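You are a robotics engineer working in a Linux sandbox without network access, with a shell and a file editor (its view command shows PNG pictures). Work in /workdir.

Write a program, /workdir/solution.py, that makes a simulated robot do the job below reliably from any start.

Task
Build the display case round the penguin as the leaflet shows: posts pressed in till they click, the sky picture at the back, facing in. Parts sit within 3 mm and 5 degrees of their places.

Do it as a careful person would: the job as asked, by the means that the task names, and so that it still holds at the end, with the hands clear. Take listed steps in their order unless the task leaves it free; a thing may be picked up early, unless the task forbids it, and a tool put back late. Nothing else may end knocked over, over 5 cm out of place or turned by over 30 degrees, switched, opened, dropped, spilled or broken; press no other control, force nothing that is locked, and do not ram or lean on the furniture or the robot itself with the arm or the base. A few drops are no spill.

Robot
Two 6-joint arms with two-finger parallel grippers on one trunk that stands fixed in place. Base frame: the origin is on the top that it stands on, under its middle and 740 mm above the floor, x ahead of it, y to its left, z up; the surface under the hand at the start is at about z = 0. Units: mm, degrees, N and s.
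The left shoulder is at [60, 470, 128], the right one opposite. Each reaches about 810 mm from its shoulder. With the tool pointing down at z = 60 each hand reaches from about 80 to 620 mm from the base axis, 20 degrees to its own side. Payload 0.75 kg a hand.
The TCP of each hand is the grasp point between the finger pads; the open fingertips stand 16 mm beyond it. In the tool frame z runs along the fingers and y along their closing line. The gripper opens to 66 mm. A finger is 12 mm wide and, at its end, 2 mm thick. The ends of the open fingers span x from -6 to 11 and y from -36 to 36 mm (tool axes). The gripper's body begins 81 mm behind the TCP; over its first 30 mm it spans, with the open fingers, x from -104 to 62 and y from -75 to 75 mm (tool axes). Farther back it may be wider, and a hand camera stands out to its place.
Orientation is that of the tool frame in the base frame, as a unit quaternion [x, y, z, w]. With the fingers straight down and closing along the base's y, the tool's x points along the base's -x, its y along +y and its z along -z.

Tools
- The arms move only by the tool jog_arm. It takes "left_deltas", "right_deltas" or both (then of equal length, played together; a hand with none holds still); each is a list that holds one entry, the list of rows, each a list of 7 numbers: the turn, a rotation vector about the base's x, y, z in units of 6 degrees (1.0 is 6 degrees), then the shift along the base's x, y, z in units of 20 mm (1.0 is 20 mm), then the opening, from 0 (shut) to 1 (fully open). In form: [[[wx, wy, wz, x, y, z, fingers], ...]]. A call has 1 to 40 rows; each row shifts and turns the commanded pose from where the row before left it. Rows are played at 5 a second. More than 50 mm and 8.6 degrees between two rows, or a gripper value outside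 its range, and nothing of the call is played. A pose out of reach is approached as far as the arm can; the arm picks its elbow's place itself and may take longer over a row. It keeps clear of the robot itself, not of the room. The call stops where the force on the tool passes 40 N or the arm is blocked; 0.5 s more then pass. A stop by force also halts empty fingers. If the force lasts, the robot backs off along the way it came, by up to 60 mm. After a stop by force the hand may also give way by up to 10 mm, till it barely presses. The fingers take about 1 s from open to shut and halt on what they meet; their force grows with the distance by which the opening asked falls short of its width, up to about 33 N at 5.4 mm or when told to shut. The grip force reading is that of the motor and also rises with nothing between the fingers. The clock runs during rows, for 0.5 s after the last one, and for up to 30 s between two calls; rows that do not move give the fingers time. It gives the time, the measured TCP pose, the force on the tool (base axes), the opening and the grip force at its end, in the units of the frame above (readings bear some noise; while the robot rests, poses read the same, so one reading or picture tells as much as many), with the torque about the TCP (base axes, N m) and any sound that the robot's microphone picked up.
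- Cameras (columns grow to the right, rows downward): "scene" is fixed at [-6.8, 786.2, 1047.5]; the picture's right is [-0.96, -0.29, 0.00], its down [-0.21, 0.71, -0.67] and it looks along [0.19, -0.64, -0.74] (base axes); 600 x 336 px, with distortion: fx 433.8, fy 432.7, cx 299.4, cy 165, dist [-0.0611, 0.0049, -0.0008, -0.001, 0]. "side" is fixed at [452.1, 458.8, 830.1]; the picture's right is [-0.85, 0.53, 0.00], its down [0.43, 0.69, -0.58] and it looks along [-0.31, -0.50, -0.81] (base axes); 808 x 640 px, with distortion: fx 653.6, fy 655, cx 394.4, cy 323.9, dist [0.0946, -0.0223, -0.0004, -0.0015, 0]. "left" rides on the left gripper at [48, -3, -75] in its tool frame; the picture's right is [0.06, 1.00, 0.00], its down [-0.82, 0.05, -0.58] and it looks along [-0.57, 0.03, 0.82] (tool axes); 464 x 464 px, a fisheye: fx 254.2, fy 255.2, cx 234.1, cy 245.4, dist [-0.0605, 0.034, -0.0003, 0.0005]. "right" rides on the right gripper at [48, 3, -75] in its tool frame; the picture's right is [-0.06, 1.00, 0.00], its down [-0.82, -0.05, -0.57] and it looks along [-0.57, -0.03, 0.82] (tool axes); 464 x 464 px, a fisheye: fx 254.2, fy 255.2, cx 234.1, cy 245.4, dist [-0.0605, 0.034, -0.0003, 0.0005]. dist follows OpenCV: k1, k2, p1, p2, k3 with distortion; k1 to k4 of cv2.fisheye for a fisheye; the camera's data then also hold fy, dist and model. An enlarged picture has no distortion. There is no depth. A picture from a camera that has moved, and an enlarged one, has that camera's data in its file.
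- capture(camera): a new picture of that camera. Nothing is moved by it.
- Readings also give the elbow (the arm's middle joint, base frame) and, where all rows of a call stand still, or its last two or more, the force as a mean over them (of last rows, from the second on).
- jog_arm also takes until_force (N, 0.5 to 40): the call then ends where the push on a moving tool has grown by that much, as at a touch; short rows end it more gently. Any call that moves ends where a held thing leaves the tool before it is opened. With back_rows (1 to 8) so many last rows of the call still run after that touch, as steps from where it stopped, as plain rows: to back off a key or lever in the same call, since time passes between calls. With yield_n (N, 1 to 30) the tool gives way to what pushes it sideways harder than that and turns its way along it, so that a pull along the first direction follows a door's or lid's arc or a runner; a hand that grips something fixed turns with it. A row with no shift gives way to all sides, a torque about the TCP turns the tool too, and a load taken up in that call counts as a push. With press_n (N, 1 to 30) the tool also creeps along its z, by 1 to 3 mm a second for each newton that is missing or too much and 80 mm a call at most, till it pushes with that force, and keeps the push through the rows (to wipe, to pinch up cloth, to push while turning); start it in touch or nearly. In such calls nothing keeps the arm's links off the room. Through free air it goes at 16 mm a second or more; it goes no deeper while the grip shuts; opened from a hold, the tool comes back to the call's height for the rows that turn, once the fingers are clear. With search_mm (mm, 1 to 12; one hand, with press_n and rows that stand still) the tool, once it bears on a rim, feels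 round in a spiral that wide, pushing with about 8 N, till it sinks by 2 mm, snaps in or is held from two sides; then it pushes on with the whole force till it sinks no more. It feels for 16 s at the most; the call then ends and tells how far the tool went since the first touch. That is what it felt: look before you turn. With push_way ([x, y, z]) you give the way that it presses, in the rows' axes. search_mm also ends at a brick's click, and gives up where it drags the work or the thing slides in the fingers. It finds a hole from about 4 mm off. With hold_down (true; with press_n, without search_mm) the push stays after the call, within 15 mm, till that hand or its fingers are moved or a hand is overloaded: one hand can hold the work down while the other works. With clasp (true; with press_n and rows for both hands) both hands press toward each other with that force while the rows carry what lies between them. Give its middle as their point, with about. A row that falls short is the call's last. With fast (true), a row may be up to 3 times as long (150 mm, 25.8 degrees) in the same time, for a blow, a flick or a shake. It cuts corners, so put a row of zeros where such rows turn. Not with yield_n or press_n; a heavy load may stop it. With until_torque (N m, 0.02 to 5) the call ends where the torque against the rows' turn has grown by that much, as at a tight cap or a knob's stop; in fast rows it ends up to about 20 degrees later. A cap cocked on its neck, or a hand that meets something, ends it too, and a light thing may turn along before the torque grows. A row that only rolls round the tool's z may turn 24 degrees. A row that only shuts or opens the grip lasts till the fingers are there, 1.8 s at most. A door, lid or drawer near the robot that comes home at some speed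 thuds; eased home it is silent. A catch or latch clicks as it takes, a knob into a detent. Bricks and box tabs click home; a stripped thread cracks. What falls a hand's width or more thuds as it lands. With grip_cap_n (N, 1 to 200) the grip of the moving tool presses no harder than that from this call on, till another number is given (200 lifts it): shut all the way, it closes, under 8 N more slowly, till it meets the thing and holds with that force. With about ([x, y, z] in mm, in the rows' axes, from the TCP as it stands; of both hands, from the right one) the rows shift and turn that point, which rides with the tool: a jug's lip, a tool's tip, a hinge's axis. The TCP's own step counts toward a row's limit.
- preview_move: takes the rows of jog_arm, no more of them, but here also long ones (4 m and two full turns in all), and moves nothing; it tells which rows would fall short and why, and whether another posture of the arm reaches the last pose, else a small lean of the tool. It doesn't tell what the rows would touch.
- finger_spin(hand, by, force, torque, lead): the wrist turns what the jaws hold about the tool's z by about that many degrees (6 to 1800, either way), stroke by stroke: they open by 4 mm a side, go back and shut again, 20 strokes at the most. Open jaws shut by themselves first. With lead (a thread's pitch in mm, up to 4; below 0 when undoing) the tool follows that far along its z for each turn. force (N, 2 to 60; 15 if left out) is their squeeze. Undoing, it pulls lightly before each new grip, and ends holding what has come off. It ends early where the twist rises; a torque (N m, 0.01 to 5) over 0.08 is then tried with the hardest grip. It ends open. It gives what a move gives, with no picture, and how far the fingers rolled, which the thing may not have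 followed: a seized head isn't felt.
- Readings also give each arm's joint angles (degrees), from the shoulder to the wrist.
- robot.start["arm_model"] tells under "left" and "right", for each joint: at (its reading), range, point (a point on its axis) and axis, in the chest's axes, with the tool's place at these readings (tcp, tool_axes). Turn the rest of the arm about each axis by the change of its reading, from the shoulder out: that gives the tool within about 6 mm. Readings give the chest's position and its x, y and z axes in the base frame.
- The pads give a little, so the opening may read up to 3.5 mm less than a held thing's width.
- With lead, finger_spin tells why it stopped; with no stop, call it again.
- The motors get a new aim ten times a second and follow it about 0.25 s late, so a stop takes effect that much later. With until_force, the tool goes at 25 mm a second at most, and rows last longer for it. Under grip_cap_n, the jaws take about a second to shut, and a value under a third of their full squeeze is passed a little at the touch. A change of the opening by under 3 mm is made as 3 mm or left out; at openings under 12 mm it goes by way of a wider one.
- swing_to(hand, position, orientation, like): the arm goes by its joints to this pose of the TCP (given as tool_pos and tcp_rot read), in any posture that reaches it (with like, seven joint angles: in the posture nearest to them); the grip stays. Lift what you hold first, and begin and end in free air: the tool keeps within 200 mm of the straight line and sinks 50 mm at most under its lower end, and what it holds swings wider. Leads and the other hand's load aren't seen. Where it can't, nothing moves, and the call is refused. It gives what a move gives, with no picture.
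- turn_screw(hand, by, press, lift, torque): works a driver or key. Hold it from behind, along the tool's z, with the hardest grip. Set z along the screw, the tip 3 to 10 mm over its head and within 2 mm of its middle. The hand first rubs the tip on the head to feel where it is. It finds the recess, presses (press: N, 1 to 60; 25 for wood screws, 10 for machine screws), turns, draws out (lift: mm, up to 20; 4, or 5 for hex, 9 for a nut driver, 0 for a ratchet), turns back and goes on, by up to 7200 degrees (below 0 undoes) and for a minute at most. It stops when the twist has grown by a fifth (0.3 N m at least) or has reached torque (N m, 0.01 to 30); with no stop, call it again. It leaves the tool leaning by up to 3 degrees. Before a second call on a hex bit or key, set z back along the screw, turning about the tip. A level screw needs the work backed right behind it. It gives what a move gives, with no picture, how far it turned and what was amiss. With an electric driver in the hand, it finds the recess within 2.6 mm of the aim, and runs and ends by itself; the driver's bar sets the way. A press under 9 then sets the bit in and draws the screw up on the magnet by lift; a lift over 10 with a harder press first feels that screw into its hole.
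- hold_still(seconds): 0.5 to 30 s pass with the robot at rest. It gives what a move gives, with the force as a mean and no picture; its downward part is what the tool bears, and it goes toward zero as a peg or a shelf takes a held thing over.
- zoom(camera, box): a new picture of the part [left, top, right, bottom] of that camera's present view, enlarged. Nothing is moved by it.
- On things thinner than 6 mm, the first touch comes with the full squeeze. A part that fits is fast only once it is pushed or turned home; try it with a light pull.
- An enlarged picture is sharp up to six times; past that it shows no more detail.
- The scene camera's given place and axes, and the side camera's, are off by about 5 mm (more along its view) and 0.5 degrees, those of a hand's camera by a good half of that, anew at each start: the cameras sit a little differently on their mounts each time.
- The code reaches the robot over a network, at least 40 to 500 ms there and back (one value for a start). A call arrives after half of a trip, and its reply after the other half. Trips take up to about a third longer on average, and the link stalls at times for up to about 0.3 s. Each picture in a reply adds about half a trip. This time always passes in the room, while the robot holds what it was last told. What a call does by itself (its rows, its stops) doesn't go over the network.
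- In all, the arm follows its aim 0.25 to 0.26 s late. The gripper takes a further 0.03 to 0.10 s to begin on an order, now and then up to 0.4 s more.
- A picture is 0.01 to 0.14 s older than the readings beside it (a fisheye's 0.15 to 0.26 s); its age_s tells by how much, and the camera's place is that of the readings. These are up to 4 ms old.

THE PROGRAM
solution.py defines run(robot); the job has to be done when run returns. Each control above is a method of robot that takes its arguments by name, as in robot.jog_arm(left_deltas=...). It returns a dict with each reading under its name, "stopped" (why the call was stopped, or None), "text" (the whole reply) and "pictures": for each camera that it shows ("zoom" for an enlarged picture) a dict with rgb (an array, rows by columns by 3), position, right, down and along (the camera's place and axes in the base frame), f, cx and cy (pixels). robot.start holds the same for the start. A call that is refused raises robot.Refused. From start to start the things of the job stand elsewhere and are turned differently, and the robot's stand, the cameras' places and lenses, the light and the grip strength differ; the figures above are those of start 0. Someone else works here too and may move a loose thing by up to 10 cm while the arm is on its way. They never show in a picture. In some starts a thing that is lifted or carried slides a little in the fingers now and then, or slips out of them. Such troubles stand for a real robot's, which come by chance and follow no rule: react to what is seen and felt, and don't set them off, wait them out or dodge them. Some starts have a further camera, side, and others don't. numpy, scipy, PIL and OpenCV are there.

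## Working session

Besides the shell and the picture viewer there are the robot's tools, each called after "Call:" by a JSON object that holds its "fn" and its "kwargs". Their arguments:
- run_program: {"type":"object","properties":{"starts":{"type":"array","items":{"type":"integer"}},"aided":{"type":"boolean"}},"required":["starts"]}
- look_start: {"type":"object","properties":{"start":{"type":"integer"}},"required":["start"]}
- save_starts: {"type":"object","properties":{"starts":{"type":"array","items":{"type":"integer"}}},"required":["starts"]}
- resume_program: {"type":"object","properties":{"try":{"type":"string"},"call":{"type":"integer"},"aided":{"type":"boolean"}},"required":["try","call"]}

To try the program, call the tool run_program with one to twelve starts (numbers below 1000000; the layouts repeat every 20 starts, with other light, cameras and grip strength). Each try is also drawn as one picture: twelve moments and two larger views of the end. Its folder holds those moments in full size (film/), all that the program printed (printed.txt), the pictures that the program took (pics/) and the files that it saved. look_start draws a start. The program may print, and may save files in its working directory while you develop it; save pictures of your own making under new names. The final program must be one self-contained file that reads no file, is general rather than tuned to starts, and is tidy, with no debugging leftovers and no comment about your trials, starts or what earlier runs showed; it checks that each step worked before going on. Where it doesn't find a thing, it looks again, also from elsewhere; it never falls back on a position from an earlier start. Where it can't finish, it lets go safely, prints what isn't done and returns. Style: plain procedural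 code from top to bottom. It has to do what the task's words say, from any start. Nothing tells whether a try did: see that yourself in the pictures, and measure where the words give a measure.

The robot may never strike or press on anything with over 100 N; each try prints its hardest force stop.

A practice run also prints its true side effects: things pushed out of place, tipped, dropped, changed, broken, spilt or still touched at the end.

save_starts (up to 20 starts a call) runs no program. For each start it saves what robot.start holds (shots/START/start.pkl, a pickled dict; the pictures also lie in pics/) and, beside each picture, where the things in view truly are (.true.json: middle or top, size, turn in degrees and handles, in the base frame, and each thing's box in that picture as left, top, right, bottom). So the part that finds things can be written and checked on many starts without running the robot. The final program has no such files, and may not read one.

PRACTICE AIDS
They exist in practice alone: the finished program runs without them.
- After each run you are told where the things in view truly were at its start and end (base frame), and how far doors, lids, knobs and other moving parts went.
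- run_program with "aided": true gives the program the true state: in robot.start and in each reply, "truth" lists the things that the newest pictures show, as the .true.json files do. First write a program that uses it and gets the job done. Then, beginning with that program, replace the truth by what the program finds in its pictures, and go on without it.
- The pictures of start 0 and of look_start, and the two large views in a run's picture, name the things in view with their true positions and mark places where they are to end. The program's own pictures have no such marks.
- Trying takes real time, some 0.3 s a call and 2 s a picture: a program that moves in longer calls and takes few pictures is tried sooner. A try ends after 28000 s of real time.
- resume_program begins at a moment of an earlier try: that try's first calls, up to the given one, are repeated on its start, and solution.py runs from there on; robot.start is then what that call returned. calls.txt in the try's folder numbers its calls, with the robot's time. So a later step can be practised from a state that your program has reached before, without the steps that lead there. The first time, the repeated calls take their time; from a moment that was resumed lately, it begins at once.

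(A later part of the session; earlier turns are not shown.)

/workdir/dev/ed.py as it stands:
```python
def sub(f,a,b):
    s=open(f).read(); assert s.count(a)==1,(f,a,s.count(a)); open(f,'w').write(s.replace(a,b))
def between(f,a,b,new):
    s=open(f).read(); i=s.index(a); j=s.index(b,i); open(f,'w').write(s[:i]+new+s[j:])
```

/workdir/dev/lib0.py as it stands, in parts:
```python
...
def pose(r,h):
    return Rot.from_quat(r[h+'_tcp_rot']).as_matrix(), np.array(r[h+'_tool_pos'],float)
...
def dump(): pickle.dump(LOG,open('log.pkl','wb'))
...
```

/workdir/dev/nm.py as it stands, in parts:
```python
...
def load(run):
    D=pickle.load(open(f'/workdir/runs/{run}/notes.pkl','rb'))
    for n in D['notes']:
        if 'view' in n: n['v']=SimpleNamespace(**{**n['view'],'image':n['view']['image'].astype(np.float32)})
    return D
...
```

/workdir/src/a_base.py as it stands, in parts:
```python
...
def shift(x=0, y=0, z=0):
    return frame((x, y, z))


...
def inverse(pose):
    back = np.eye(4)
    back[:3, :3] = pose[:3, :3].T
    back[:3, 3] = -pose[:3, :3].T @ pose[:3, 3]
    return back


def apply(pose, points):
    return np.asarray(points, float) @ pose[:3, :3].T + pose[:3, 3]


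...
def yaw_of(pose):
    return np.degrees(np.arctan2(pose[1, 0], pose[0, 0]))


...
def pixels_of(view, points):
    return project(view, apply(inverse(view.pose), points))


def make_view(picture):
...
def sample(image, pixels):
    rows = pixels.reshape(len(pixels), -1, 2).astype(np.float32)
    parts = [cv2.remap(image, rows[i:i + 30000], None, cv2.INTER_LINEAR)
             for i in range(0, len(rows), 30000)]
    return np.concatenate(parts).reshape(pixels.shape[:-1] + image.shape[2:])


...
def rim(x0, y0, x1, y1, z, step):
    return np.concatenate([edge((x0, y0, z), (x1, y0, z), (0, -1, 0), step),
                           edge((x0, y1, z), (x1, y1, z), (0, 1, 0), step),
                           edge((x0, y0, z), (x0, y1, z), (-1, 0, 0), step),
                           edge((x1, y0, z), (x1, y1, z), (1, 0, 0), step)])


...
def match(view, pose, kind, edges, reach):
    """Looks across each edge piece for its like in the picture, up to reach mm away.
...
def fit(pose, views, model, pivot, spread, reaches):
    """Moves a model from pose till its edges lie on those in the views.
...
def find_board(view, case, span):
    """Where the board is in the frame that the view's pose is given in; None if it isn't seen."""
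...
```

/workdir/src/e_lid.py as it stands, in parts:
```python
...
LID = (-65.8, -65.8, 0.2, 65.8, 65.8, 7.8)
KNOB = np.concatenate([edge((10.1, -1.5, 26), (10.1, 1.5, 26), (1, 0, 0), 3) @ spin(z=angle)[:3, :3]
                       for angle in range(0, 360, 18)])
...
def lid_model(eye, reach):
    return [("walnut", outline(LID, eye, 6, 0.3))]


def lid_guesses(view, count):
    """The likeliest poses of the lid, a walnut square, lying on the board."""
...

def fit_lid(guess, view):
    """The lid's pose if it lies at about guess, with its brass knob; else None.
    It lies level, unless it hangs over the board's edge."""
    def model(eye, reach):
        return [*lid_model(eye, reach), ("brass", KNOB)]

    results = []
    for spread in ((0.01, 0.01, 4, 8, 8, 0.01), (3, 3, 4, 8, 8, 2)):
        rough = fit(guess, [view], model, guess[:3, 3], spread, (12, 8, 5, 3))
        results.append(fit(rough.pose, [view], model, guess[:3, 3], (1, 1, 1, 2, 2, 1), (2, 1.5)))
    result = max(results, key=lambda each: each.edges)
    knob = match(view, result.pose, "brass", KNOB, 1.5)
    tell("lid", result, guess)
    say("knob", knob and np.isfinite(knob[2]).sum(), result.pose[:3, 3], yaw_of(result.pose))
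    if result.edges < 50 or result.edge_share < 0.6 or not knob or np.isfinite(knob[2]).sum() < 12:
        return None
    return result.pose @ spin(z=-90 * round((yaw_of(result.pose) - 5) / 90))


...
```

View /workdir/dev/t.png

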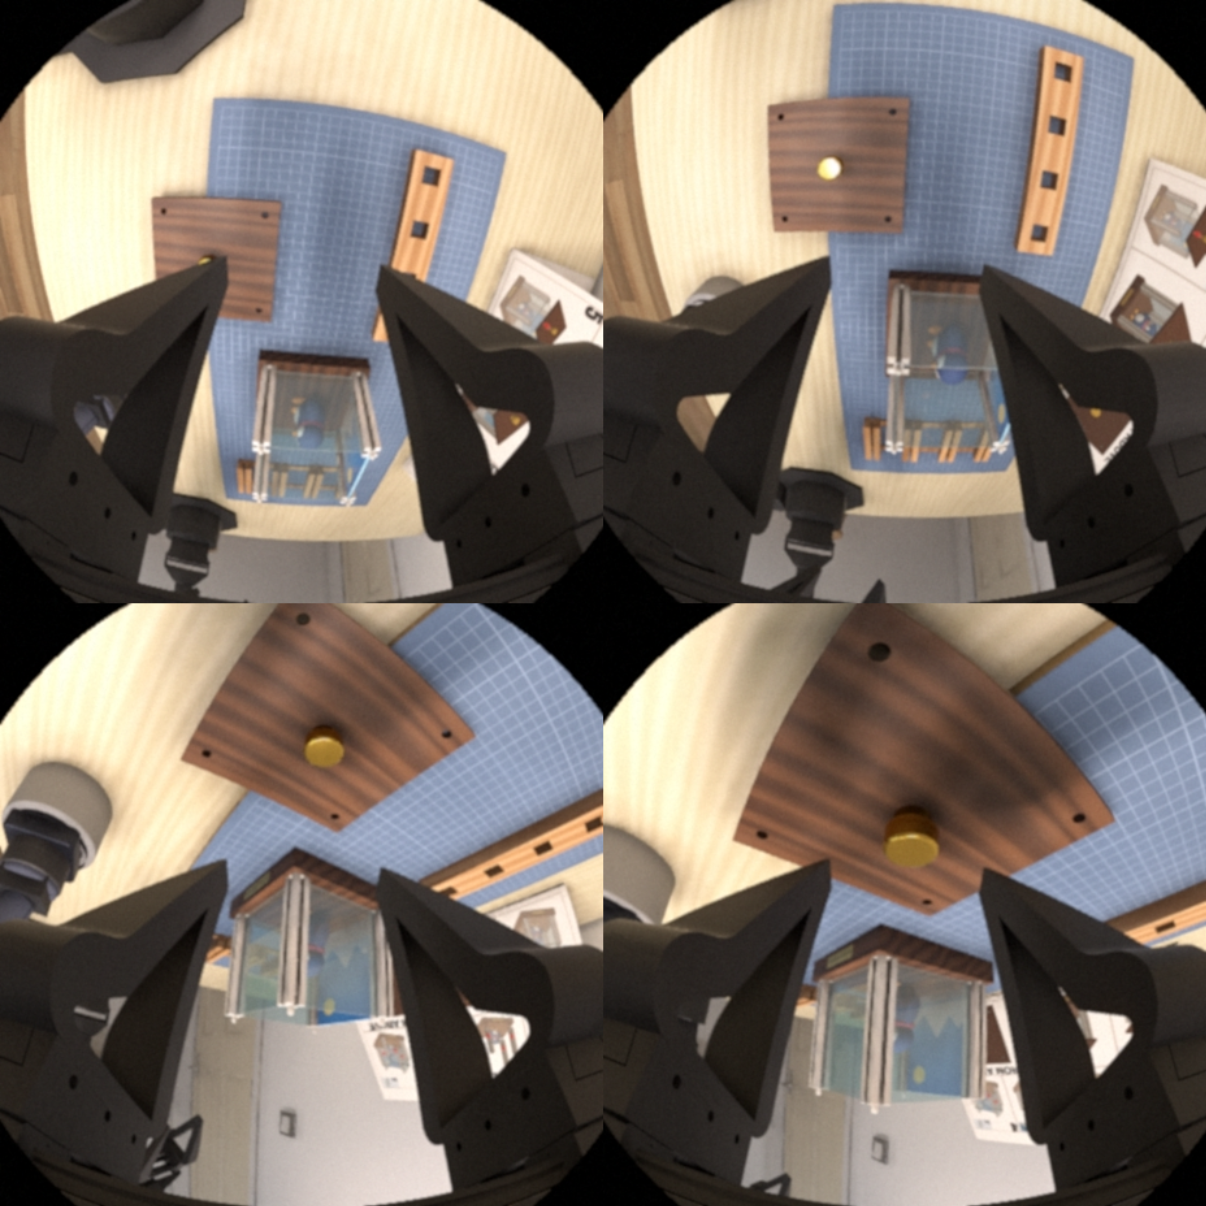

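```bash
cd /workdir; cat runs/039_start500/pics/865_left.json; echo; cat dev/t109.py | head -40; ls runs/*/notes.pkl | wc -l; grep -h " knob " runs/03[2-8]*/say.txt | awk '{print $5}' | sort -n | uniq -c; nproc
```

```text
{"position": [101.2, 260.1, 111.0], "right": [0.8208, 0.5713, -0.0036], "down": [0.2553, -0.3611, 0.8969], "along": [0.5111, -0.737, -0.4423], "f": 254.2, "cx": 234.1, "cy": 245.4, "fy": 255.2, "dist": [-0.0605, 0.034, -0.0003, 0.0005], "model": "fisheye", "age_s": 0.208}
from t50 import *
import glob,json
from PIL import Image
exec(open('/workdir/src/c_posts.py').read().split('def see_case')[0])
exec(open('/workdir/src/e_lid.py').read().split('def find_lid')[0])
tell=say=lambda *a:0
P=shift(325,50); D='/workdir/runs/036_start401/pics/'
def get(n):
    p=json.load(open(D+n+'.json')); p['rgb']=np.array(Image.open(D+n+'.png').convert('RGB')); v=make_view(p); v.pose=inverse(P)@v.pose; return v
ims=[]
for n in '000_left 673_left 694_left 702_left 705_left 707_left 724_right 755_right'.split():
    v=get(n); b=find_board(v,np.eye(4),60)
    if b is None: print(n,'none'); ims.append(paint(v,scale=1)); continue
    g=v.pose.copy(); v.pose=inverse(b.pose)@v.pose
    c=fit_plinth(SimpleNamespace(posts=SET_POSTS),np.eye(4),[v],10)
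    L=[fit_lid(x,v) for x in lid_guesses(v,3)]; L=[(gap(l,np.eye(4))*DEG) for l in L if l is not None]
    print(n,'cam',v.pose[:3,3],'err',gap(v.pose,g)*DEG,'case',(gap(c.pose,np.eye(4))*DEG)[2:5],c.edges,L[:1])
    im=paint(v,scale=1); draw(im,v,c.pose,PLINTH,(0,255,0),1); ims.append(im)
ims+= [cv2.resize(cv2.imread(f'/workdir/runs/036_start401/film/{k}.png')[20:260,120:400],(464,464)) for k in ('08_619s','09_726s','10_850s','11_956s')]
sheet(ims)
123
      1 -0.5145386
      1 -0.51226664
      1 -0.5105291
      1 -0.50911677
      1 -0.50654507
      1 -0.49565363
      1 -0.4950495
      1 -0.4931662
      1 -0.4899743
      1 -0.47754243
      1 -0.4737638
      1 -0.4725849
      1 -0.4707545
      1 -0.47058403
      1 -0.46984375
      1 -0.46890548
      1 -0.4672786
      1 -0.46336144
      1 -0.46240965
      1 -0.46115014
      1 -0.453686
      1 -0.45322415
      1 -0.45281067
      1 -0.44018206
      1 -0.43606332
      1 -0.43139032
      1 -0.42970777
      1 -0.42953527
      1 -0.42840642
      1 -0.4270301
      1 -0.41833073
      1 -0.39506793
      1 -0.36023375
      1 -0.34609547
      1 -0.3426486
      1 -0.33476293
      1 -0.31458864
      1 -0.2828066
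      1 -0.2680873
      1 -0.25745484
      1 -0.2497609
      1 -0.24767226
      1 -0.23602027
      1 -0.23490798
      1 -0.22191246
      1 -0.22096369
      1 -0.21493065
      1 -0.21091354
      1 -0.20965397
      1 -0.20709807
      1 -0.2060196
      1 -0.20334654
      1 -0.18666084
      1 -0.18641734
      1 -0.18201886
      1 -0.17849135
      1 -0.17808832
      1 -0.17715849
      1 -0.17190942
      1 -0.16721149
      1 -0.16704948
      1 -0.16251802
      1 -0.16136393
      1 -0.14664897
      1 -0.115405045
      5 0.0
      1 0.17774762
      1 0.18350641
      1 0.19082196
      1 0.23609006
      1 4
      1 12
      1 13
      1 14
      2 17
      4 19
     56 20
2
```

```bash
cd /workdir/dev; cat t50.py; ls ../runs | tr '\n' ' ' | cut -c1-2500; du -sh ../runs; df -h /workdir | tail -1
```

```text
from nm import *
exec(open('/workdir/src/d_panes.py').read().split('def racked_pane')[0])
exec(open('/workdir/src/e_lid.py').read().split('def fit_lid')[0])
N=load('023_start15')['notes']
def draw(im,v,pose,box,col,s):
    c=np.array(box,float).reshape(2,3)
    for a in range(3):
        i,j=(a+1)%3,(a+2)%3
        for p in (0,1):
            for q in (0,1):
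                A=c[0].copy();A[i]=c[p,i];A[j]=c[q,j];B=A.copy();B[a]=c[1,a]
                px=(pixels_of(v,apply(pose,np.linspace(A,B,12)))+.5)*s-.5
                cv2.polylines(im,[(px*8).astype(np.int32)],False,col,1,cv2.LINE_AA,3)
def circ(im,v,pose,c,r,col,s):
    t=np.linspace(0,6.29,30); P=np.c_[c[0]+r*np.cos(t),c[1]+r*np.sin(t),0*t+c[2]]
    px=(pixels_of(v,apply(pose,P))+.5)*s-.5
    cv2.polylines(im,[(px*8).astype(np.int32)],False,col,1,cv2.LINE_AA,3)
if __name__=='__main__':
    v=N[56]['v']; lid=N[57]['result']['pose']; case=N[57]['case']
    r=fit(lid,[v],lid_model,lid[:3,3],(2,2,2,3,3,3),(1.2,.8))
    s=3
    im=paint(v,r.found,scale=s,gain=1.5)
    for x,y in SOCKETS:
        circ(im,v,lid,(x,y,8),3.2,(255,255,0),s); circ(im,v,case,(x,y,148),2.5,(255,0,255),s)
    for b in SET_POSTS: draw(im,v,case,b,(255,0,255),s)
    draw(im,v,case,PLINTH,(255,0,255),s)
    cv2.imwrite('t.png',im)
002_start4 003_start4 004_start4 005_start4 006_start4 007_start15 008_start15 008_start4 008_start7 009_start1 009_start15 009_start4 009_start7 010_start15 010_start4 011_start15 011_start4 012_start15 013_start15 014_start1 014_start15 014_start7 015_start1 015_start15 015_start7 016_start1 016_start7 017_start1 017_start15 017_start7 018_start15 019_start15 020_start15 021_start15 022_start15 023_start15 024_start15 025_start100 025_start101 025_start107 025_start108 025_start109 025_start112 026_start100 026_start101 026_start107 026_start108 026_start109 026_start112 027_start100 027_start101 027_start107 027_start108 027_start109 027_start112 028_start202 028_start203 028_start204 028_start205 028_start206 028_start210 028_start211 028_start213 028_start214 028_start215 028_start216 028_start217 029_start203 029_start205 029_start211 029_start215 029_start217 029_start218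 029_start219 029_start220 029_start221 029_start228 029_start229 029_start232 030_start203 030_start205 030_start215 030_start222 030_start223 030_start224 030_start226 030_start227 030_start233 030_start234 030_start236 030_start237 031_start203 031_start300 031_start301 031_start302 031_start303 031_start304 031_start305 031_start306 031_start307 031_start308 031_start309 031_start310 032_start308 032_start311 032_start312 032_start313 032_start314 032_start315 033_start316 033_start317 033_start318 033_start319 033_start321 033_start327 033_start328 033_start332 034_start317 034_start319 034_start328 034_start332 035_start320 035_start321 035_start322 035_start323 035_start324 035_start328 036_start400 036_start401 036_start402 036_start403 036_start404 036_start405 036_start406 036_start407 036_start408 036_start409 036_start410 036_start411 037_start401 038_start401 038_start408 038_start412 038_start413 038_start414 038_start415 038_start416 038_start417 038_start418 038_start419 039_start500 039_start501 039_start502 039_start503 039_start504 039_start505 039_start506 039_start507 039_start508 039_start509 039_start510 039_start511 
16G	../runs
/dev/vda        252G   18G   64G  23% /
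```

```bash
cd /workdir/dev; cat > sol.py <<'E'
import glob,json,sys,os,pickle
from PIL import Image
src=''.join(open('/workdir/src/'+f).read() for f in 'a_base.py b_arm.py c_posts.py d_panes.py e_lid.py f_job.py'.split())
exec(src)
tell=say=note=trace=record=lambda *a,**k:0
np.set_printoptions(precision=2, suppress=True, linewidth=200)
DEG=np.array([57.296]*3+[1]*3)
def getpic(f,P=np.eye(4)):
    p=json.load(open(f[:-4]+'.json')); p['rgb']=np.array(Image.open(f).convert('RGB')); v=make_view(p); v.pose=inverse(P)@v.pose; return v
def board_origin(D):
    for f in sorted(glob.glob(D+'/pics/*_left.png'))[1:4]:
        v=getpic(f,shift(300)); b=find_board(v,np.eye(4),108)
        if b is not None:
            x,y,_=v.pose[:3,3]-(inverse(b.pose)@v.pose)[:3,3]
            return shift(275+50*round((x+25)/50),50*round(y/50))
def drawbox(im,v,pose,box,col,s=1):
    c=np.array(box,float).reshape(2,3)
    for a in range(3):
        i,j=(a+1)%3,(a+2)%3
        for p in (0,1):
            for q in (0,1):
                A=c[0].copy();A[i]=c[p,i];A[j]=c[q,j];B=A.copy();B[a]=c[1,a]
                px=(pixels_of(v,apply(pose,np.linspace(A,B,12)))+.5)*s-.5
                cv2.polylines(im,[(px*8).astype(np.int32)],False,col,1,cv2.LINE_AA,3)
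def bgr(v,s=1): return cv2.resize(np.ascontiguousarray(v.image.astype(np.uint8)[...,::-1]),None,fx=s,fy=s,interpolation=cv2.INTER_CUBIC)
def sheet(ims,cols=4,name='t.png'):
    ims=list(ims)+[np.zeros_like(ims[0])]*(-len(ims)%cols)
    cv2.imwrite('/workdir/dev/'+name,np.vstack([np.hstack(ims[i:i+cols]) for i in range(0,len(ims),cols)]))
E
cat > t110.py <<'E'
from sol import *
from multiprocessing import Pool
cv2.setNumThreads(1)
def raw(guess,view):
    model=lambda eye,reach:[*lid_model(eye,reach),("brass",KNOB)]
    rs=[]
    for spread in ((0.01, 0.01, 4, 8, 8, 0.01), (3, 3, 4, 8, 8, 2)):
        rough = fit(guess, [view], model, guess[:3, 3], spread, (12, 8, 5, 3))
        rs.append(fit(rough.pose, [view], model, guess[:3, 3], (1, 1, 1, 2, 2, 1), (2, 1.5)))
    r=max(rs,key=lambda e:e.edges); k=match(view,r.pose,"brass",KNOB,1.5)
    return r,(np.isfinite(k[2]).sum() if k else 0)
def one(D):
    out=[]
    try:
        P=board_origin(D)
        fs=sorted(glob.glob(D+'/pics/*_left.png'))
        zs=sorted(glob.glob(D+'/pics/*_zoom.png'))
        corr=np.eye(4)
        for f in fs[-4:]:
            v=getpic(f,P); b=find_board(v,np.eye(4),0)
            if b is not None: corr=inverse(b.pose)
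            v.pose=corr@v.pose
            for g in lid_guesses(v,3):
                r,k=raw(g,v)
                out.append(dict(f=f,pose=v.pose,guess=g,lid=r.pose,e=r.edges,s=r.edge_share,k=k))
    except Exception as e: print(D,e)
    return out
if __name__=='__main__':
    Ds=sorted(glob.glob('/workdir/runs/03[0-9]*'))
    with Pool(2) as p: R=sum(p.map(one,Ds,1),[])
    pickle.dump(R,open('o110.pkl','wb')); print(len(R))
E
export OMP_NUM_THREADS=1 OPENBLAS_NUM_THREADS=1; time timeout 570 python3 t110.py
```

```text
996
real	3m52.201s
user	6m59.896s
sys	0m32.956s
```

```bash
cd /workdir/dev; cat > t111.py <<'E'
from sol import *
R=pickle.load(open('o110.pkl','rb'))
G=[r for r in R if r['e']>=40 and r['s']>=0.5]
print(len(G))
ring=np.array([(np.cos(a),np.sin(a),0) for a in np.arange(16)*np.pi/8])
rows=[];tiles=[]
for r in G:
    v=getpic(r['f']); v.pose=r['pose']
    top=np.median(sample(v.image,pixels_of(v,apply(r['lid'],ring*5+(0,0,26)))),axis=0)
    rest=np.median(sample(v.image,pixels_of(v,apply(r['lid'],np.r_[ring*35,ring*50]+(0,0,8)))),axis=0)
    r['top'],r['rest']=top,rest
    d=np.log((top+20)/(rest+20)); r['m']=d[1]-d[2]; r['b']=d[1]; r['n']=np.linalg.norm(d)
    r['h']=r['pose'][2,3]
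    im=bgr(v); drawbox(im,v,r['lid'],LID,(0,255,0)); 
    cv2.putText(im,f"{r['f'].split('/')[3][4:]} k{r['k']} e{r['e']} s{r['s']:.2f}",(4,24),0,0.8,(0,0,255),2);cv2.putText(im,f"m{r['m']:.2f} b{r['b']:.2f}",(4,450),0,0.9,(0,255,255),2)
    r['im']=cv2.resize(im,(232,232),interpolation=cv2.INTER_AREA)
ok=[r for r in G if r['k']>=16]
print(len(ok),'m',np.percentile([r['m'] for r in ok],[0,1,5,50,100]),'b',np.percentile([r['b'] for r in ok],[0,1,5,50,100]))
print('m+b',np.percentile([r['m']+r['b'] for r in ok],[0,1,5,50,100]),'e',np.percentile([r['e'] for r in ok],[0,1,5,50,100]),'s',np.percentile([r['s'] for r in ok],[0,1,5,50,100]))
low=sorted([r for r in G if r['k']<16],key=lambda r:-r['m']-r['b'])
print(len(low))
for r in low[:60]: print(r['f'].split('/')[3],r['f'][-12:],'k',r['k'],'e',r['e'],f"s {r['s']:.2f} m {r['m']:.2f} b {r['b']:.2f} h {r['h']:.0f}",r['lid'][:3,3].round(),r['top'],r['rest'])
sheet([r['im'] for r in low[:30]],6)
E
python3 t111.py
```

```text
286
236 m [-0.07  0.    0.19  0.55  0.64] b [0.19 0.25 0.32 0.5  0.94]
m+b [0.59 0.68 0.76 1.04 1.49] e [ 49.    57.05  67.    91.   110.  ] s [0.62 0.66 0.71 0.87 1.  ]
50
031_start301 672_left.png k 0 e 56 s 0.51 m -0.01 b 1.27 h 108 [-20.  33.  11.] [197.77 187.63 162.98] [46.7  38.3  31.08]
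038_start418 697_left.png k 15 e 75 s 0.71 m 0.54 b 0.45 h 110 [-124.  177.    8.] [149.73 122.12  52.26] [91.   70.57 58.99]
032_start311 767_left.png k 0 e 61 s 0.55 m -0.14 b 1.05 h 109 [-1. 29. 12.] [197.84 200.   185.88] [80.44 56.62 42.28]
039_start506 268_left.png k 5 e 44 s 0.60 m -0.15 b 1.06 h 162 [388. 132.  13.] [192.6  195.78 183.06] [72.91 54.9  40.87]
039_start506 284_left.png k 6 e 40 s 0.54 m -0.15 b 1.05 h 161 [391. 127.  11.] [195.   198.19 184.84] [74.41 56.7  42.15]
038_start416 684_left.png k 12 e 56 s 0.65 m 0.52 b 0.30 h 254 [-127.  214.    8.] [140.48 105.02  39.4 ] [109.53  72.51  54.14]
030_start215 685_left.png k 15 e 72 s 0.71 m 0.48 b 0.34 h 114 [-28. 256.   8.] [102.54  81.67  33.07] [71.64 52.33 41.  ]
036_start409 674_left.png k 14 e 75 s 0.72 m 0.55 b 0.26 h 115 [-137.  235.    8.] [139.38 108.97  45.49] [102.95  79.41  67.86]
039_start500 865_left.png k 9 e 78 s 0.74 m 0.51 b 0.27 h 113 [-121.  173.    8.] [147.82 111.58  44.58] [116.51  80.48  61.88]
030_start205 736_left.png k 14 e 92 s 0.88 m 0.55 b 0.23 h 183 [-104.  228.    8.] [152.6  123.92  50.41] [124.52  94.73  77.19]
031_start305 695_left.png k 15 e 89 s 0.88 m 0.53 b 0.23 h 113 [-103.  228.    9.] [116.99  90.06  33.25] [89.8  67.08 51.93]
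035_start320 760_left.png k 14 e 58 s 0.72 m 0.51 b 0.25 h 253 [-119.  173.   10.] [151.54 119.48  45.4 ] [119.94  88.97  65.42]
036_start405 713_left.png k 15 e 83 s 0.81 m 0.52 b 0.23 h 116 [-104.  228.    9.] [122.65  93.03  36.8 ] [93.68 69.5  55.49]
039_start505 680_left.png k 15 e 76 s 0.73 m 0.50 b 0.25 h 114 [-104.  228.    9.] [122.99  94.01  36.74] [92.62 69.01 53.26]
035_start320 772_left.png k 12 e 82 s 0.77 m 0.46 b 0.25 h 106 [-104.  173.    4.] [136.81 106.58  40.49] [116.3   78.22  54.01]
038_start416 696_left.png k 13 e 78 s 0.74 m 0.47 b 0.22 h 113 [-127.  215.    8.] [139.38 100.02  36.83] [116.44  75.97  52.76]
039_start501 672_left.png k 0 e 61 s 0.55 m -0.07 b 0.70 h 112 [-15.  25.   8.] [108.59 105.57  98.77] [54.95 42.3  35.1 ]
039_start507 682_left.png k 0 e 64 s 0.58 m -0.12 b 0.72 h 120 [ 2. 30.  9.] [115.89 122.37 127.21] [64.24 48.99 43.54]
030_start205 738_left.png k 10 e 78 s 0.74 m 0.51 b 0.10 h 117 [-106.  224.    9.] [116.43  94.35  37.91] [110.47  83.78  67.51]
036_start411 682_left.png k 0 e 65 s 0.59 m -0.12 b 0.69 h 106 [3. 8. 5.] [102.84 104.99 107.49] [56.92 42.77 36.66]
036_start407 693_left.png k 0 e 64 s 0.58 m -0.15 b 0.68 h 114 [ 2. 30.  9.] [102.5  107.07 112.51] [58.35 44.27 37.82]
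031_start307 694_left.png k 0 e 62 s 0.56 m -0.15 b 0.64 h 116 [ 0. 34. 10.] [103.45 110.01 112.82] [65.85 48.35 40.26]
030_start227 733_left.png k 0 e 66 s 0.60 m -0.25 b 0.72 h 120 [-1. 45. 14.] [182.58 173.73 150.8 ] [119.2   74.03  44.58]
033_start321 365_left.png k 5 e 62 s 0.56 m 0.24 b 0.22 h 262 [  32. -214.   -1.] [148.66 119.68  92.99] [89.46 92.07 95.25]
033_start321 356_left.png k 5 e 63 s 0.57 m 0.24 b 0.22 h 265 [  32. -242.   -0.] [147.93 118.54  91.05] [89.52 91.49 93.4 ]
039_start503 698_left.png k 3 e 59 s 0.54 m -0.21 b 0.61 h 111 [122. 154.   7.] [202.39 194.89 185.62] [125.53  97.11  71.13]
034_start328 503_left.png k 10 e 61 s 0.55 m 0.19 b 0.19 h 256 [  32. -239.    4.] [168.23 131.52  92.89] [113.22 105.41  93.5 ]
034_start328 519_left.png k 9 e 60 s 0.55 m 0.15 b 0.21 h 254 [  31. -234.    6.] [172.63 134.05  93.77] [116.76 104.68  87.44]
030_start234 691_left.png k 8 e 58 s 0.53 m 0.01 b 0.29 h 113 [-2.  4.  6.] [114.32 102.22  88.81] [83.61 71.85 62.81]
030_start237 704_left.png k 14 e 57 s 0.52 m 0.11 b 0.18 h 182 [125. 169.   7.] [202.94 201.85 187.97] [187.07 165.68 173.37]
039_start506 265_left.png k 15 e 69 s 0.63 m -0.14 b 0.30 h 219 [ 1. 10. 21.] [110.53 105.2   94.47] [94.22 72.44 53.74]
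039_start506 281_left.png k 10 e 64 s 0.58 m -0.14 b 0.28 h 221 [ 1.  7. 20.] [100.48  97.58  88.19] [91.95 68.54 51.05]
031_start309 679_left.png k 9 e 63 s 0.57 m -0.16 b 0.30 h 111 [102. 181.  10.] [208.77 209.66 206.63] [182.13 149.99 122.3 ]
031_start308 302_left.png k 9 e 52 s 0.57 m -0.09 b 0.23 h 206 [-447. -305.    9.] [168.85 165.99 161.49] [134.61 128.42 111.82]
031_start308 309_left.png k 9 e 51 s 0.56 m -0.11 b 0.23 h 207 [-446. -305.    9.] [157.06 154.22 151.02] [125.29 118.48 102.26]
034_start319 748_left.png k 6 e 56 s 0.51 m 0.06 b 0.01 h 113 [126. 156.   8.] [173.84 171.48 156.21] [202.27 170.38 166.03]
032_start314 765_left.png k 2 e 61 s 0.55 m 0.01 b 0.03 h 253 [444.  46.   9.] [79.25 56.34 43.4 ] [78.   54.12 41.96]
038_start419 697_left.png k 0 e 58 s 0.53 m -0.07 b 0.04 h 116 [125. 208.   8.] [158.18 153.16 136.51] [168.67 146.   120.5 ]
036_start400 692_left.png k 5 e 55 s 0.50 m -0.10 b 0.05 h 108 [ 2. -4.  9.] [91.02 92.15 93.15] [103.52  86.5   77.46]
031_start307 692_left.png k 0 e 55 s 0.50 m -0.05 b -0.09 h 186 [-1.  4.  6.] [ 89.79  95.89 100.97] [105.57 106.18 105.82]
031_start308 309_left.png k 2 e 47 s 0.55 m -0.00 b -0.14 h 207 [-431. -270.   10.] [126.77 109.77  90.86] [145.94 129.48 107.47]
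039_start507 669_left.png k 0 e 57 s 0.52 m -0.08 b -0.07 h 252 [-1.  0. 15.] [108.06 120.7  138.73] [128.66 130.19 135.77]
034_start332 712_left.png k 0 e 56 s 0.51 m -0.08 b -0.09 h 246 [ 7.  2. 12.] [73.24 81.87 92.24] [89.61 91.54 93.23]
031_start308 302_left.png k 3 e 48 s 0.57 m -0.01 b -0.18 h 206 [-431. -267.   10.] [132.84 114.78  95.95] [161.03 141.07 117.43]
031_start308 318_left.png k 13 e 62 s 0.56 m -0.34 b 0.02 h 315 [-10.  -9.   9.] [ 64.7   77.08 106.18] [92.96 74.77 67.88]
034_start328 503_left.png k 8 e 66 s 0.60 m -0.28 b -0.04 h 256 [  2. -11.  12.] [73.33 75.89 84.21] [108.82  79.68  62.22]
034_start328 519_left.png k 6 e 65 s 0.59 m -0.32 b -0.04 h 254 [  1. -11.  14.] [74.17 78.69 92.71] [114.19  82.68  64.9 ]
033_start332 863_left.png k 6 e 56 s 0.51 m -0.30 b -0.15 h 240 [-0. -2.  9.] [30.91 37.7  53.64] [58.51 46.77 43.16]
034_start328 509_left.png k 5 e 58 s 0.53 m -0.39 b -0.11 h 255 [  1. -11.  16.] [ 71.68  80.83 104.37] [128.62  93.1   74.2 ]
039_start500 858_left.png k 5 e 77 s 0.70 m -0.02 b -0.56 h 322 [-120.  175.   10.] [66.93 57.57 48.59] [154.16 116.1   97.7 ]
```

View /workdir/dev/t.png

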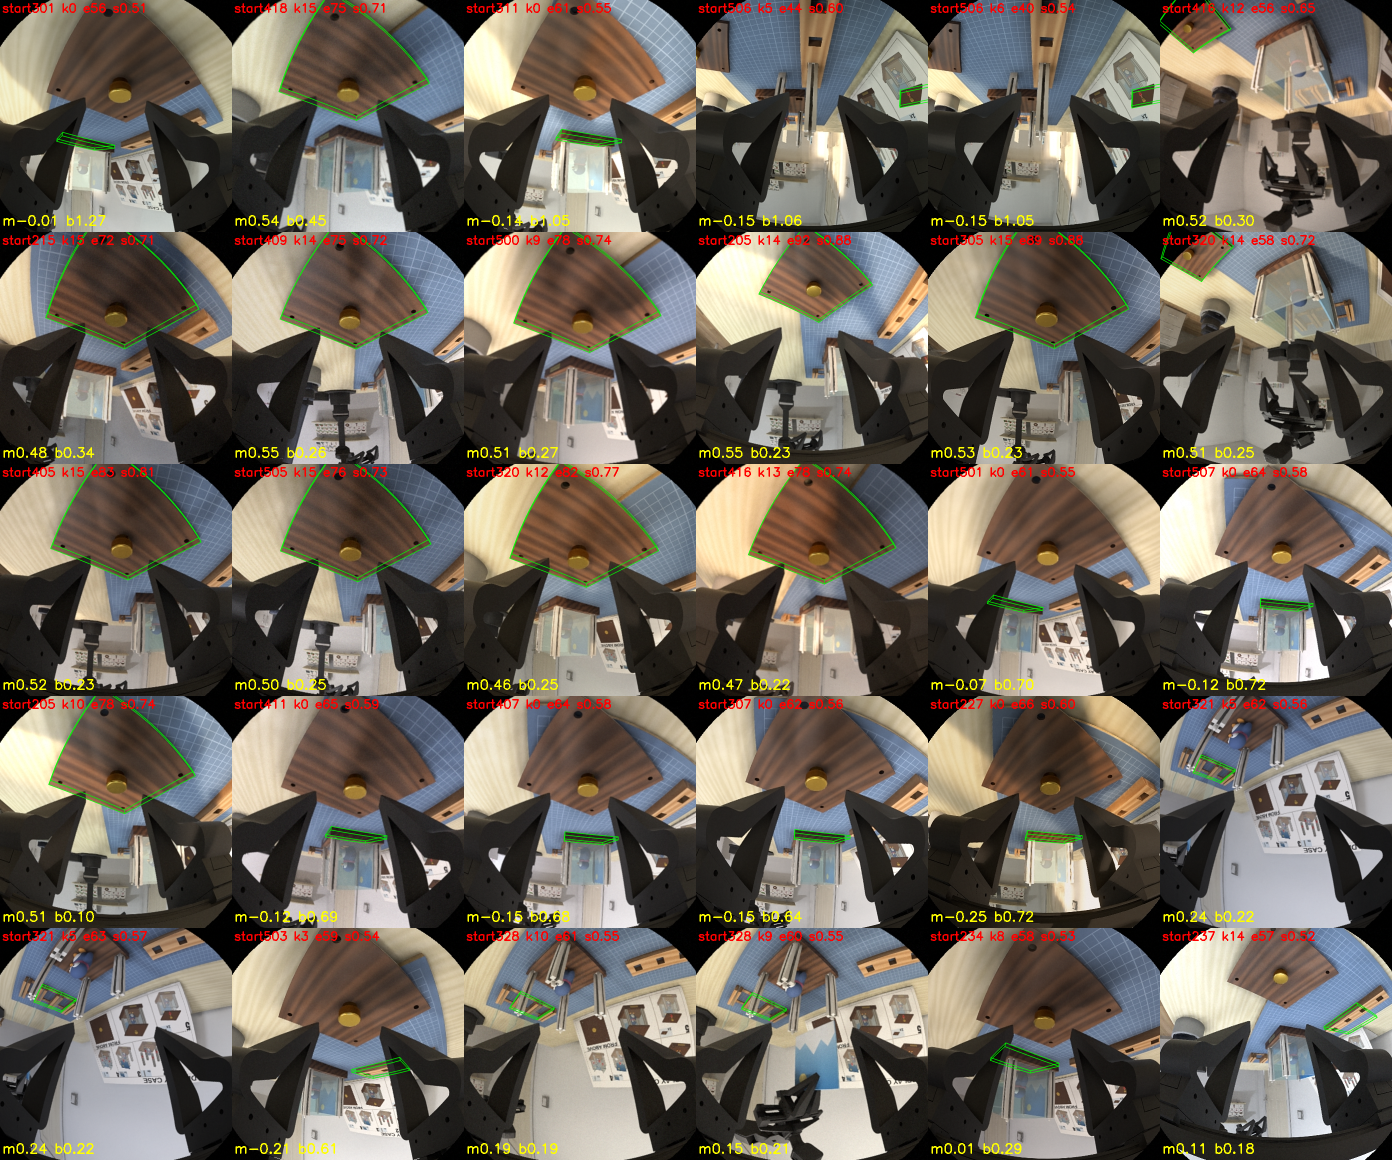

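```bash
cd /workdir/src; mkdir -p old7; cp *.py old7/; PYTHONPATH=../dev python3 - <<'E'
from ed import *
sub('e_lid.py','''def fit_lid(guess, view):''','''def shows_knob(view, lid):
    """Whether a brass knob is seen on a lid of this pose: by its colour or, if it glints, by its rim."""
    top, wood = (np.median(sample(view.image, pixels_of(view, apply(lid, KNOB[:, 0] * scale))), axis=0)
                 for scale in ((0.5, 0.5, 1), (4, 4, 0.3)))
    _, green, blue = np.log((top + 20) / (wood + 20))
    found = match(view, lid, "brass", KNOB, 1.5)
    say("knob", found and np.isfinite(found[2]).sum(), green - blue, lid[:3, 3], yaw_of(lid))
    return found is not None and (green - blue > 0.35 or np.isfinite(found[2]).sum() >= 16)


def fit_lid(guess, view):''')
between('e_lid.py','''    knob = match(view, result.pose, "brass", KNOB, 1.5)''','''        return None
    return result.pose @ spin''','''    tell("lid", result, guess)
    if result.edges < 50 or result.edge_share < 0.6 or not shows_knob(view, result.pose):
''')
E
sed -n 40,68p e_lid.py; cat ../dev/ed.py
cd ../dev; cat > t112.py <<'E'
from sol import *
R=pickle.load(open('o110.pkl','rb'))
G=[r for r in R if r['e']>=50 and r['s']>=0.6]
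rej=[];acc={}
for r in G:
    v=getpic(r['f']); v.pose=r['pose']
    if shows_knob(v,r['lid']): acc.setdefault(r['f'].split('/')[3],[]).append(r['lid'][:3,3].round())
    else: rej.append((r['f'].split('/')[3],r['k'],r['lid'][:3,3].round()))
print(len(G),len(rej)); [print(x) for x in rej]
for k,a in acc.items():
    if np.ptp(a,axis=0).max()>12: print('spread',k,a)
D='/workdir/runs/039_start506/pics/'
sheet([bgr(getpic(D+n+'.png')) for n in '098_left 123_left 127_left 130_left 186_left 244_left'.split()],3)
E
python3 t112.py
```

```text
def shows_knob(view, lid):
    """Whether a brass knob is seen on a lid of this pose: by its colour or, if it glints, by its rim."""
    top, wood = (np.median(sample(view.image, pixels_of(view, apply(lid, KNOB[:, 0] * scale))), axis=0)
                 for scale in ((0.5, 0.5, 1), (4, 4, 0.3)))
    _, green, blue = np.log((top + 20) / (wood + 20))
    found = match(view, lid, "brass", KNOB, 1.5)
    say("knob", found and np.isfinite(found[2]).sum(), green - blue, lid[:3, 3], yaw_of(lid))
    return found is not None and (green - blue > 0.35 or np.isfinite(found[2]).sum() >= 16)


def fit_lid(guess, view):
    """The lid's pose if it lies at about guess, with its brass knob; else None.
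    It lies level, unless it hangs over the board's edge."""
    def model(eye, reach):
        return [*lid_model(eye, reach), ("brass", KNOB)]

    results = []
    for spread in ((0.01, 0.01, 4, 8, 8, 0.01), (3, 3, 4, 8, 8, 2)):
        rough = fit(guess, [view], model, guess[:3, 3], spread, (12, 8, 5, 3))
        results.append(fit(rough.pose, [view], model, guess[:3, 3], (1, 1, 1, 2, 2, 1), (2, 1.5)))
    result = max(results, key=lambda each: each.edges)
    tell("lid", result, guess)
    if result.edges < 50 or result.edge_share < 0.6 or not shows_knob(view, result.pose):
        return None
    return result.pose @ spin(z=-90 * round((yaw_of(result.pose) - 5) / 90))


def sub(f,a,b):
    s=open(f).read(); assert s.count(a)==1,(f,a,s.count(a)); open(f,'w').write(s.replace(a,b))
def between(f,a,b,new):
    s=open(f).read(); i=s.index(a); j=s.index(b,i); open(f,'w').write(s[:i]+new+s[j:])
252 4
('030_start227', np.int64(0), array([-1., 45., 14.]))
('034_start328', np.int64(8), array([  2., -11.,  12.]))
('039_start500', np.int64(5), array([-120.,  175.,   10.]))
('039_start506', np.int64(15), array([ 1., 10., 21.]))
spread 031_start300 [array([-120.,  175.,   10.]), array([-102.,  177.,    6.]), array([-121.,  174.,    8.]), array([-119.,  173.,    9.])]
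spread 035_start320 [array([-119.,  173.,   10.]), array([-120.,  175.,   10.]), array([-104.,  175.,    3.]), array([-104.,  173.,    4.])]
spread 038_start416 [array([-127.,  214.,    8.]), array([-126.,  216.,   11.]), array([-127.,  186.,    8.]), array([-127.,  215.,    8.])]
```

View /workdir/dev/t.png

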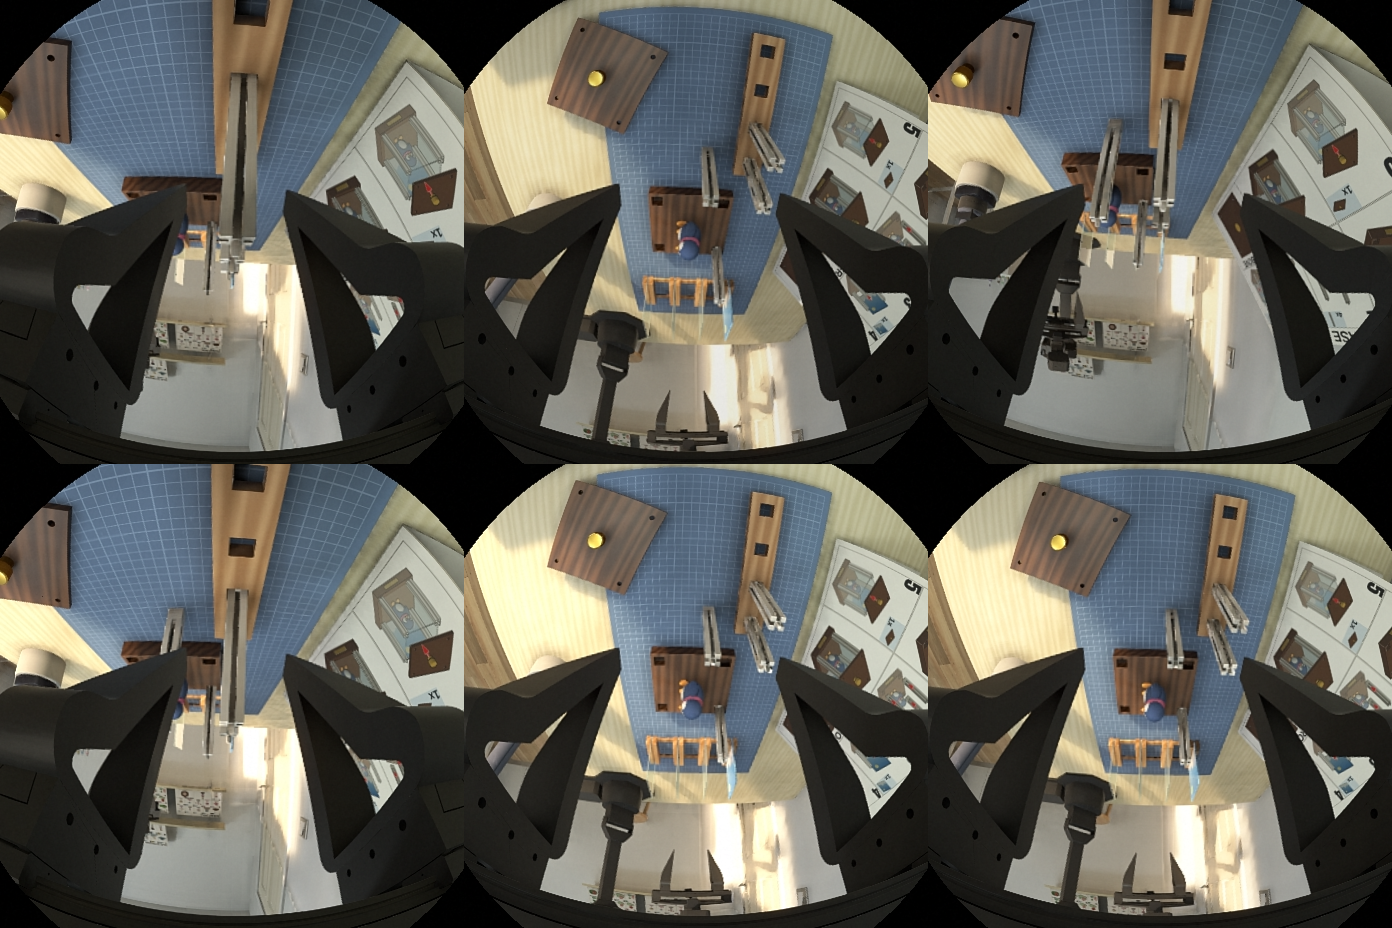

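```bash
cd /workdir/src; sed -n 60,125p c_posts.py; sed -n 160,200p c_posts.py; cat f_job.py | sed -n 1,80p; cat x11.py
```

```text
    corners = apply(kit.case, [(x, y, z) for x in (-70, 70) for y in (-70, 70) for z in (9, 70)])
    view = look(hand, [*corners, *points])[1]
    result = fit_plinth(kit, kit.case, [view], 14)
    tell("case", result, kit.case)
    if result.edges < 15 or result.edge_share < 0.55:
        raise Trouble("the plinth is not to be seen")
    kit.case = result.pose
    return view


# ---------------------------------------------------------------- the posts
# A post's frame has its origin in the middle of its foot.

POST_HOLD = aim((0, 0, 95), -90, 42) @ shift(z=-10)
POST_LEAN = spin(x=-4.5, y=-4.5)
POST_SHAFT = [(x, y, z) for x in (-5.5, 5.5) for y in (-5.5, 5.5) for z in range(40, 66, 2)]


def post_model(eye, reach):
    """The lower part of a post: its outline and, if one faces the eye, a groove."""
    body = outline((-8, -8, 0, 8, 8, 124), eye, 4, 0.5)
    bearing = np.degrees(np.arctan2(eye[1], eye[0]))
    facing = 90 * round(bearing / 90)
    groove = np.concatenate([edge((8, 2.2 * side, 16), (8, 2.2 * side, 72), (0, side, 0), 8) for side in (1, -1)])
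    model = [("any", body[body[:, 0, 2] < 72])]
    return model + [("dark", groove @ spin(z=facing)[:3, :3].T)] * int(abs(bearing - facing) < 15)


def see_held_post(hand, other):
    """Finds, from both hands' cameras, how the post sits in the fingers; tells whether it could."""
    ends = [(0, 0, -25), (0, 0, 75)]
    views = [see_case(other, *apply(pose_of(hand), ends)), look(hand, apply(pose_of(hand), ends))[1]]
    hand.kit.case = fit_plinth(hand.kit, hand.kit.case, views, 6).pose
    tool = tool_of(hand)
    gripped = tool @ inverse(POST_HOLD)
    marked = [(view, likeness(view, apply(pose_of(hand), POST_SHAFT))) for view in views]
    guess, clearness = find_slid(gripped, tool, post_model, marked, (-3, -1.5, 0, 1.5, 3))
    result = fit(guess, views, post_model, apply(guess, (0, 0, 90)), (1.5, 0.5, 0.4, 0.4, 1.5, 1.5), (3, 2, 1.2, 0.8))
    tell(f"post {clearness:.2f}", result, gripped)
    note("post", hand, None, result)
    if clearness < 0.4 or result.edge_share < 0.65:
        return False
    hand.held = inverse(tool) @ result.pose
    return True


def take_post(hand, place):
    post = shift(*place, 9)
    hold = post @ POST_HOLD
    for _ in range(3):
        move(hand, shift(0, 30, 80) @ hold)
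        look(hand)
        grip(hand, 40, 1)
        move(hand, shift(0, 20, 24) @ hold, 80)
        look(hand)
        glide(hand, hold, (0, -20, -24), 6)
        grip(hand, 14, 4)
        if clasp(hand, POST_HOLD, 16):
            move(hand, shift(z=35) @ post, 40)
            move(hand, shift(z=152) @ post)
            return
    raise Trouble("a post is not in its rack")


def enter_socket(hand, socket):
    """Dips the low corner of a leaning post into the socket and slides it, barely pressing, into
    kit.clicked = False
    move(hand, kit.case @ shift(socket[0, 3], max(socket[1, 3], 0), 161))
    see_case(other)
    look(hand)
    for _ in range(4):
        move(hand, kit.case @ socket @ shift(z=42) @ POST_LEAN, 100)
        if not see_held_post(hand, other):
            say("NOT SEEN")
            move(other, shift(z=15) @ pose_of(other))
            continue
        glide(hand, kit.case @ socket @ shift(1.3, -0.9, 15) @ POST_LEAN, DOWN, 5)
        if see_held_post(hand, other) and enter_socket(hand, kit.case @ socket):
            press_post(hand, kit.case @ socket)
        if kit.clicked:
            break
        say("NOT IN")
    else:
        raise Trouble("a post does not click into its socket")
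    release(hand, 40)
    move(hand, shift(0, 20, 90) @ pose_of(hand), 80)


def fit_post(left, right, place, socket):
    say("POST", socket[:2, 3])
    x, y, _ = socket[:3, 3]
    watch(right, (x, y, 120), 105 if x > 0 and y > 0 else 62)
    if left.origin is None:
        take_post(left, place)
    set_post(left, right, socket)


# ---------------------------------------------------------------- the job

def survey(kit):
    """Takes both hands aside and finds the case anew."""
    for hand in kit.hands:
        park(hand)
    for hand in kit.hands:
        if hand.origin is None and find_case(hand):
            break


def persist(kit, step, *arguments):
    """Does a step. If it goes wrong, the hands draw back, look again and take it up anew."""
    for _ in range(3):
        try:
            return step(*arguments)
        except Trouble as trouble:  # debug
            say("RETRY", trouble)
            survey(kit)  # debug
        except Trouble:
            survey(kit)
    return step(*arguments)


def put_back(hand):
    """Returns the held part to where it was taken from."""
    for aside, height in ((75, 165), (0, 36)):
        move(hand, shift(0, aside * hand.side, height) @ hand.origin)
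        with suppress(Trouble):
            look(hand)
    peck(hand, shift(z=1) @ hand.origin, (0, 0, 0), [(0, 0), (1, 1), (-1, 1), (-1, -1), (1, -1)])
    trace("back", hand, hand.origin)
    bear_down(hand, hand.angles, 0)
    release(hand, hand.width + 20)


def build(kit, undone):
    """Builds the case, and strikes each part off the list once it is in place."""
    left, right = kit.hands
    calibrate(left)
    calibrate(right)
    sky = persist(kit, find_sky, right)
    clear = [place for place in RACKED_PANES if place != sky]
    survey(kit)
    for place, (x, y), post in zip(RACKED_POSTS, SOCKETS, SET_POSTS):
        persist(kit, fit_post, left, right, place, shift(x, y, 31))
        kit.posts.append(post)
        undone.pop(0)
    survey(kit)
    for place, side in ((sky, "back"), (clear[2], "left"), (clear[0], "right"), (clear[1], "front")):
        watcher = persist(kit, fit_pane, left, right, place, side)
        persist(kit, check_pane, watcher, side)
        undone.pop(0)
    persist(kit, fit_the_lid, left, right)
    persist(kit, check_lid, left, right)
    undone.pop(0)


def run(robot):
    kit = SimpleNamespace(case=np.eye(4), posts=[], clicked=False)
    kit.hands = [make_hand(robot, name, kit) for name in ("left", "right")]
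    undone = ["back right post", "front right post", "front left post", "back left post",
              "sky pane", "left pane", "right pane", "front pane", "lid"]
    try:
        build(kit, undone)
        print("The display case is built.")
    except (Trouble, robot.Refused) as trouble:
        say("TROUBLE", trouble)
        print(f"Stopped, since {trouble}. Not done: {', '.join(undone)}.")
    for hand in sorted(kit.hands, key=lambda each: each.origin is not None):
        with suppress(Trouble, robot.Refused):
            park(hand)
            if hand.origin is not None:
                put_back(hand)
                park(hand)


RNG = np.random.default_rng()
PLAN = dict(count=0, when={int(RNG.integers(1, 5)), int(RNG.integers(5, 9)), 9})
plain_clasp = clasp


def clasp(hand, part, hold, width):
    held = plain_clasp(hand, part, hold, width)
    PLAN["count"] += held
    if held and PLAN["count"] in PLAN["when"]:
        r, a, yaw = RNG.uniform([8, 0, -12], [70, 6.28, 12])
        hand.kit.case = shift(r * np.cos(a), r * np.sin(a)) @ hand.kit.case @ spin(z=yaw)
        say("   !! INJECT case", round(r), round(np.degrees(a)), round(yaw))
    return held


plain_plan = plan_lid


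def plan_lid(hand, lid):
    if hand.board[1, 3] > 25 or (hand.board[0, 3] < 300 and hand.board[1, 3] > -25):
        say("   !! INJECT tilt 12")
        return aim((0, 0, 21.5), -55, 12) @ shift(-1, 0, -8)
    return plain_plan(hand, lid)
```

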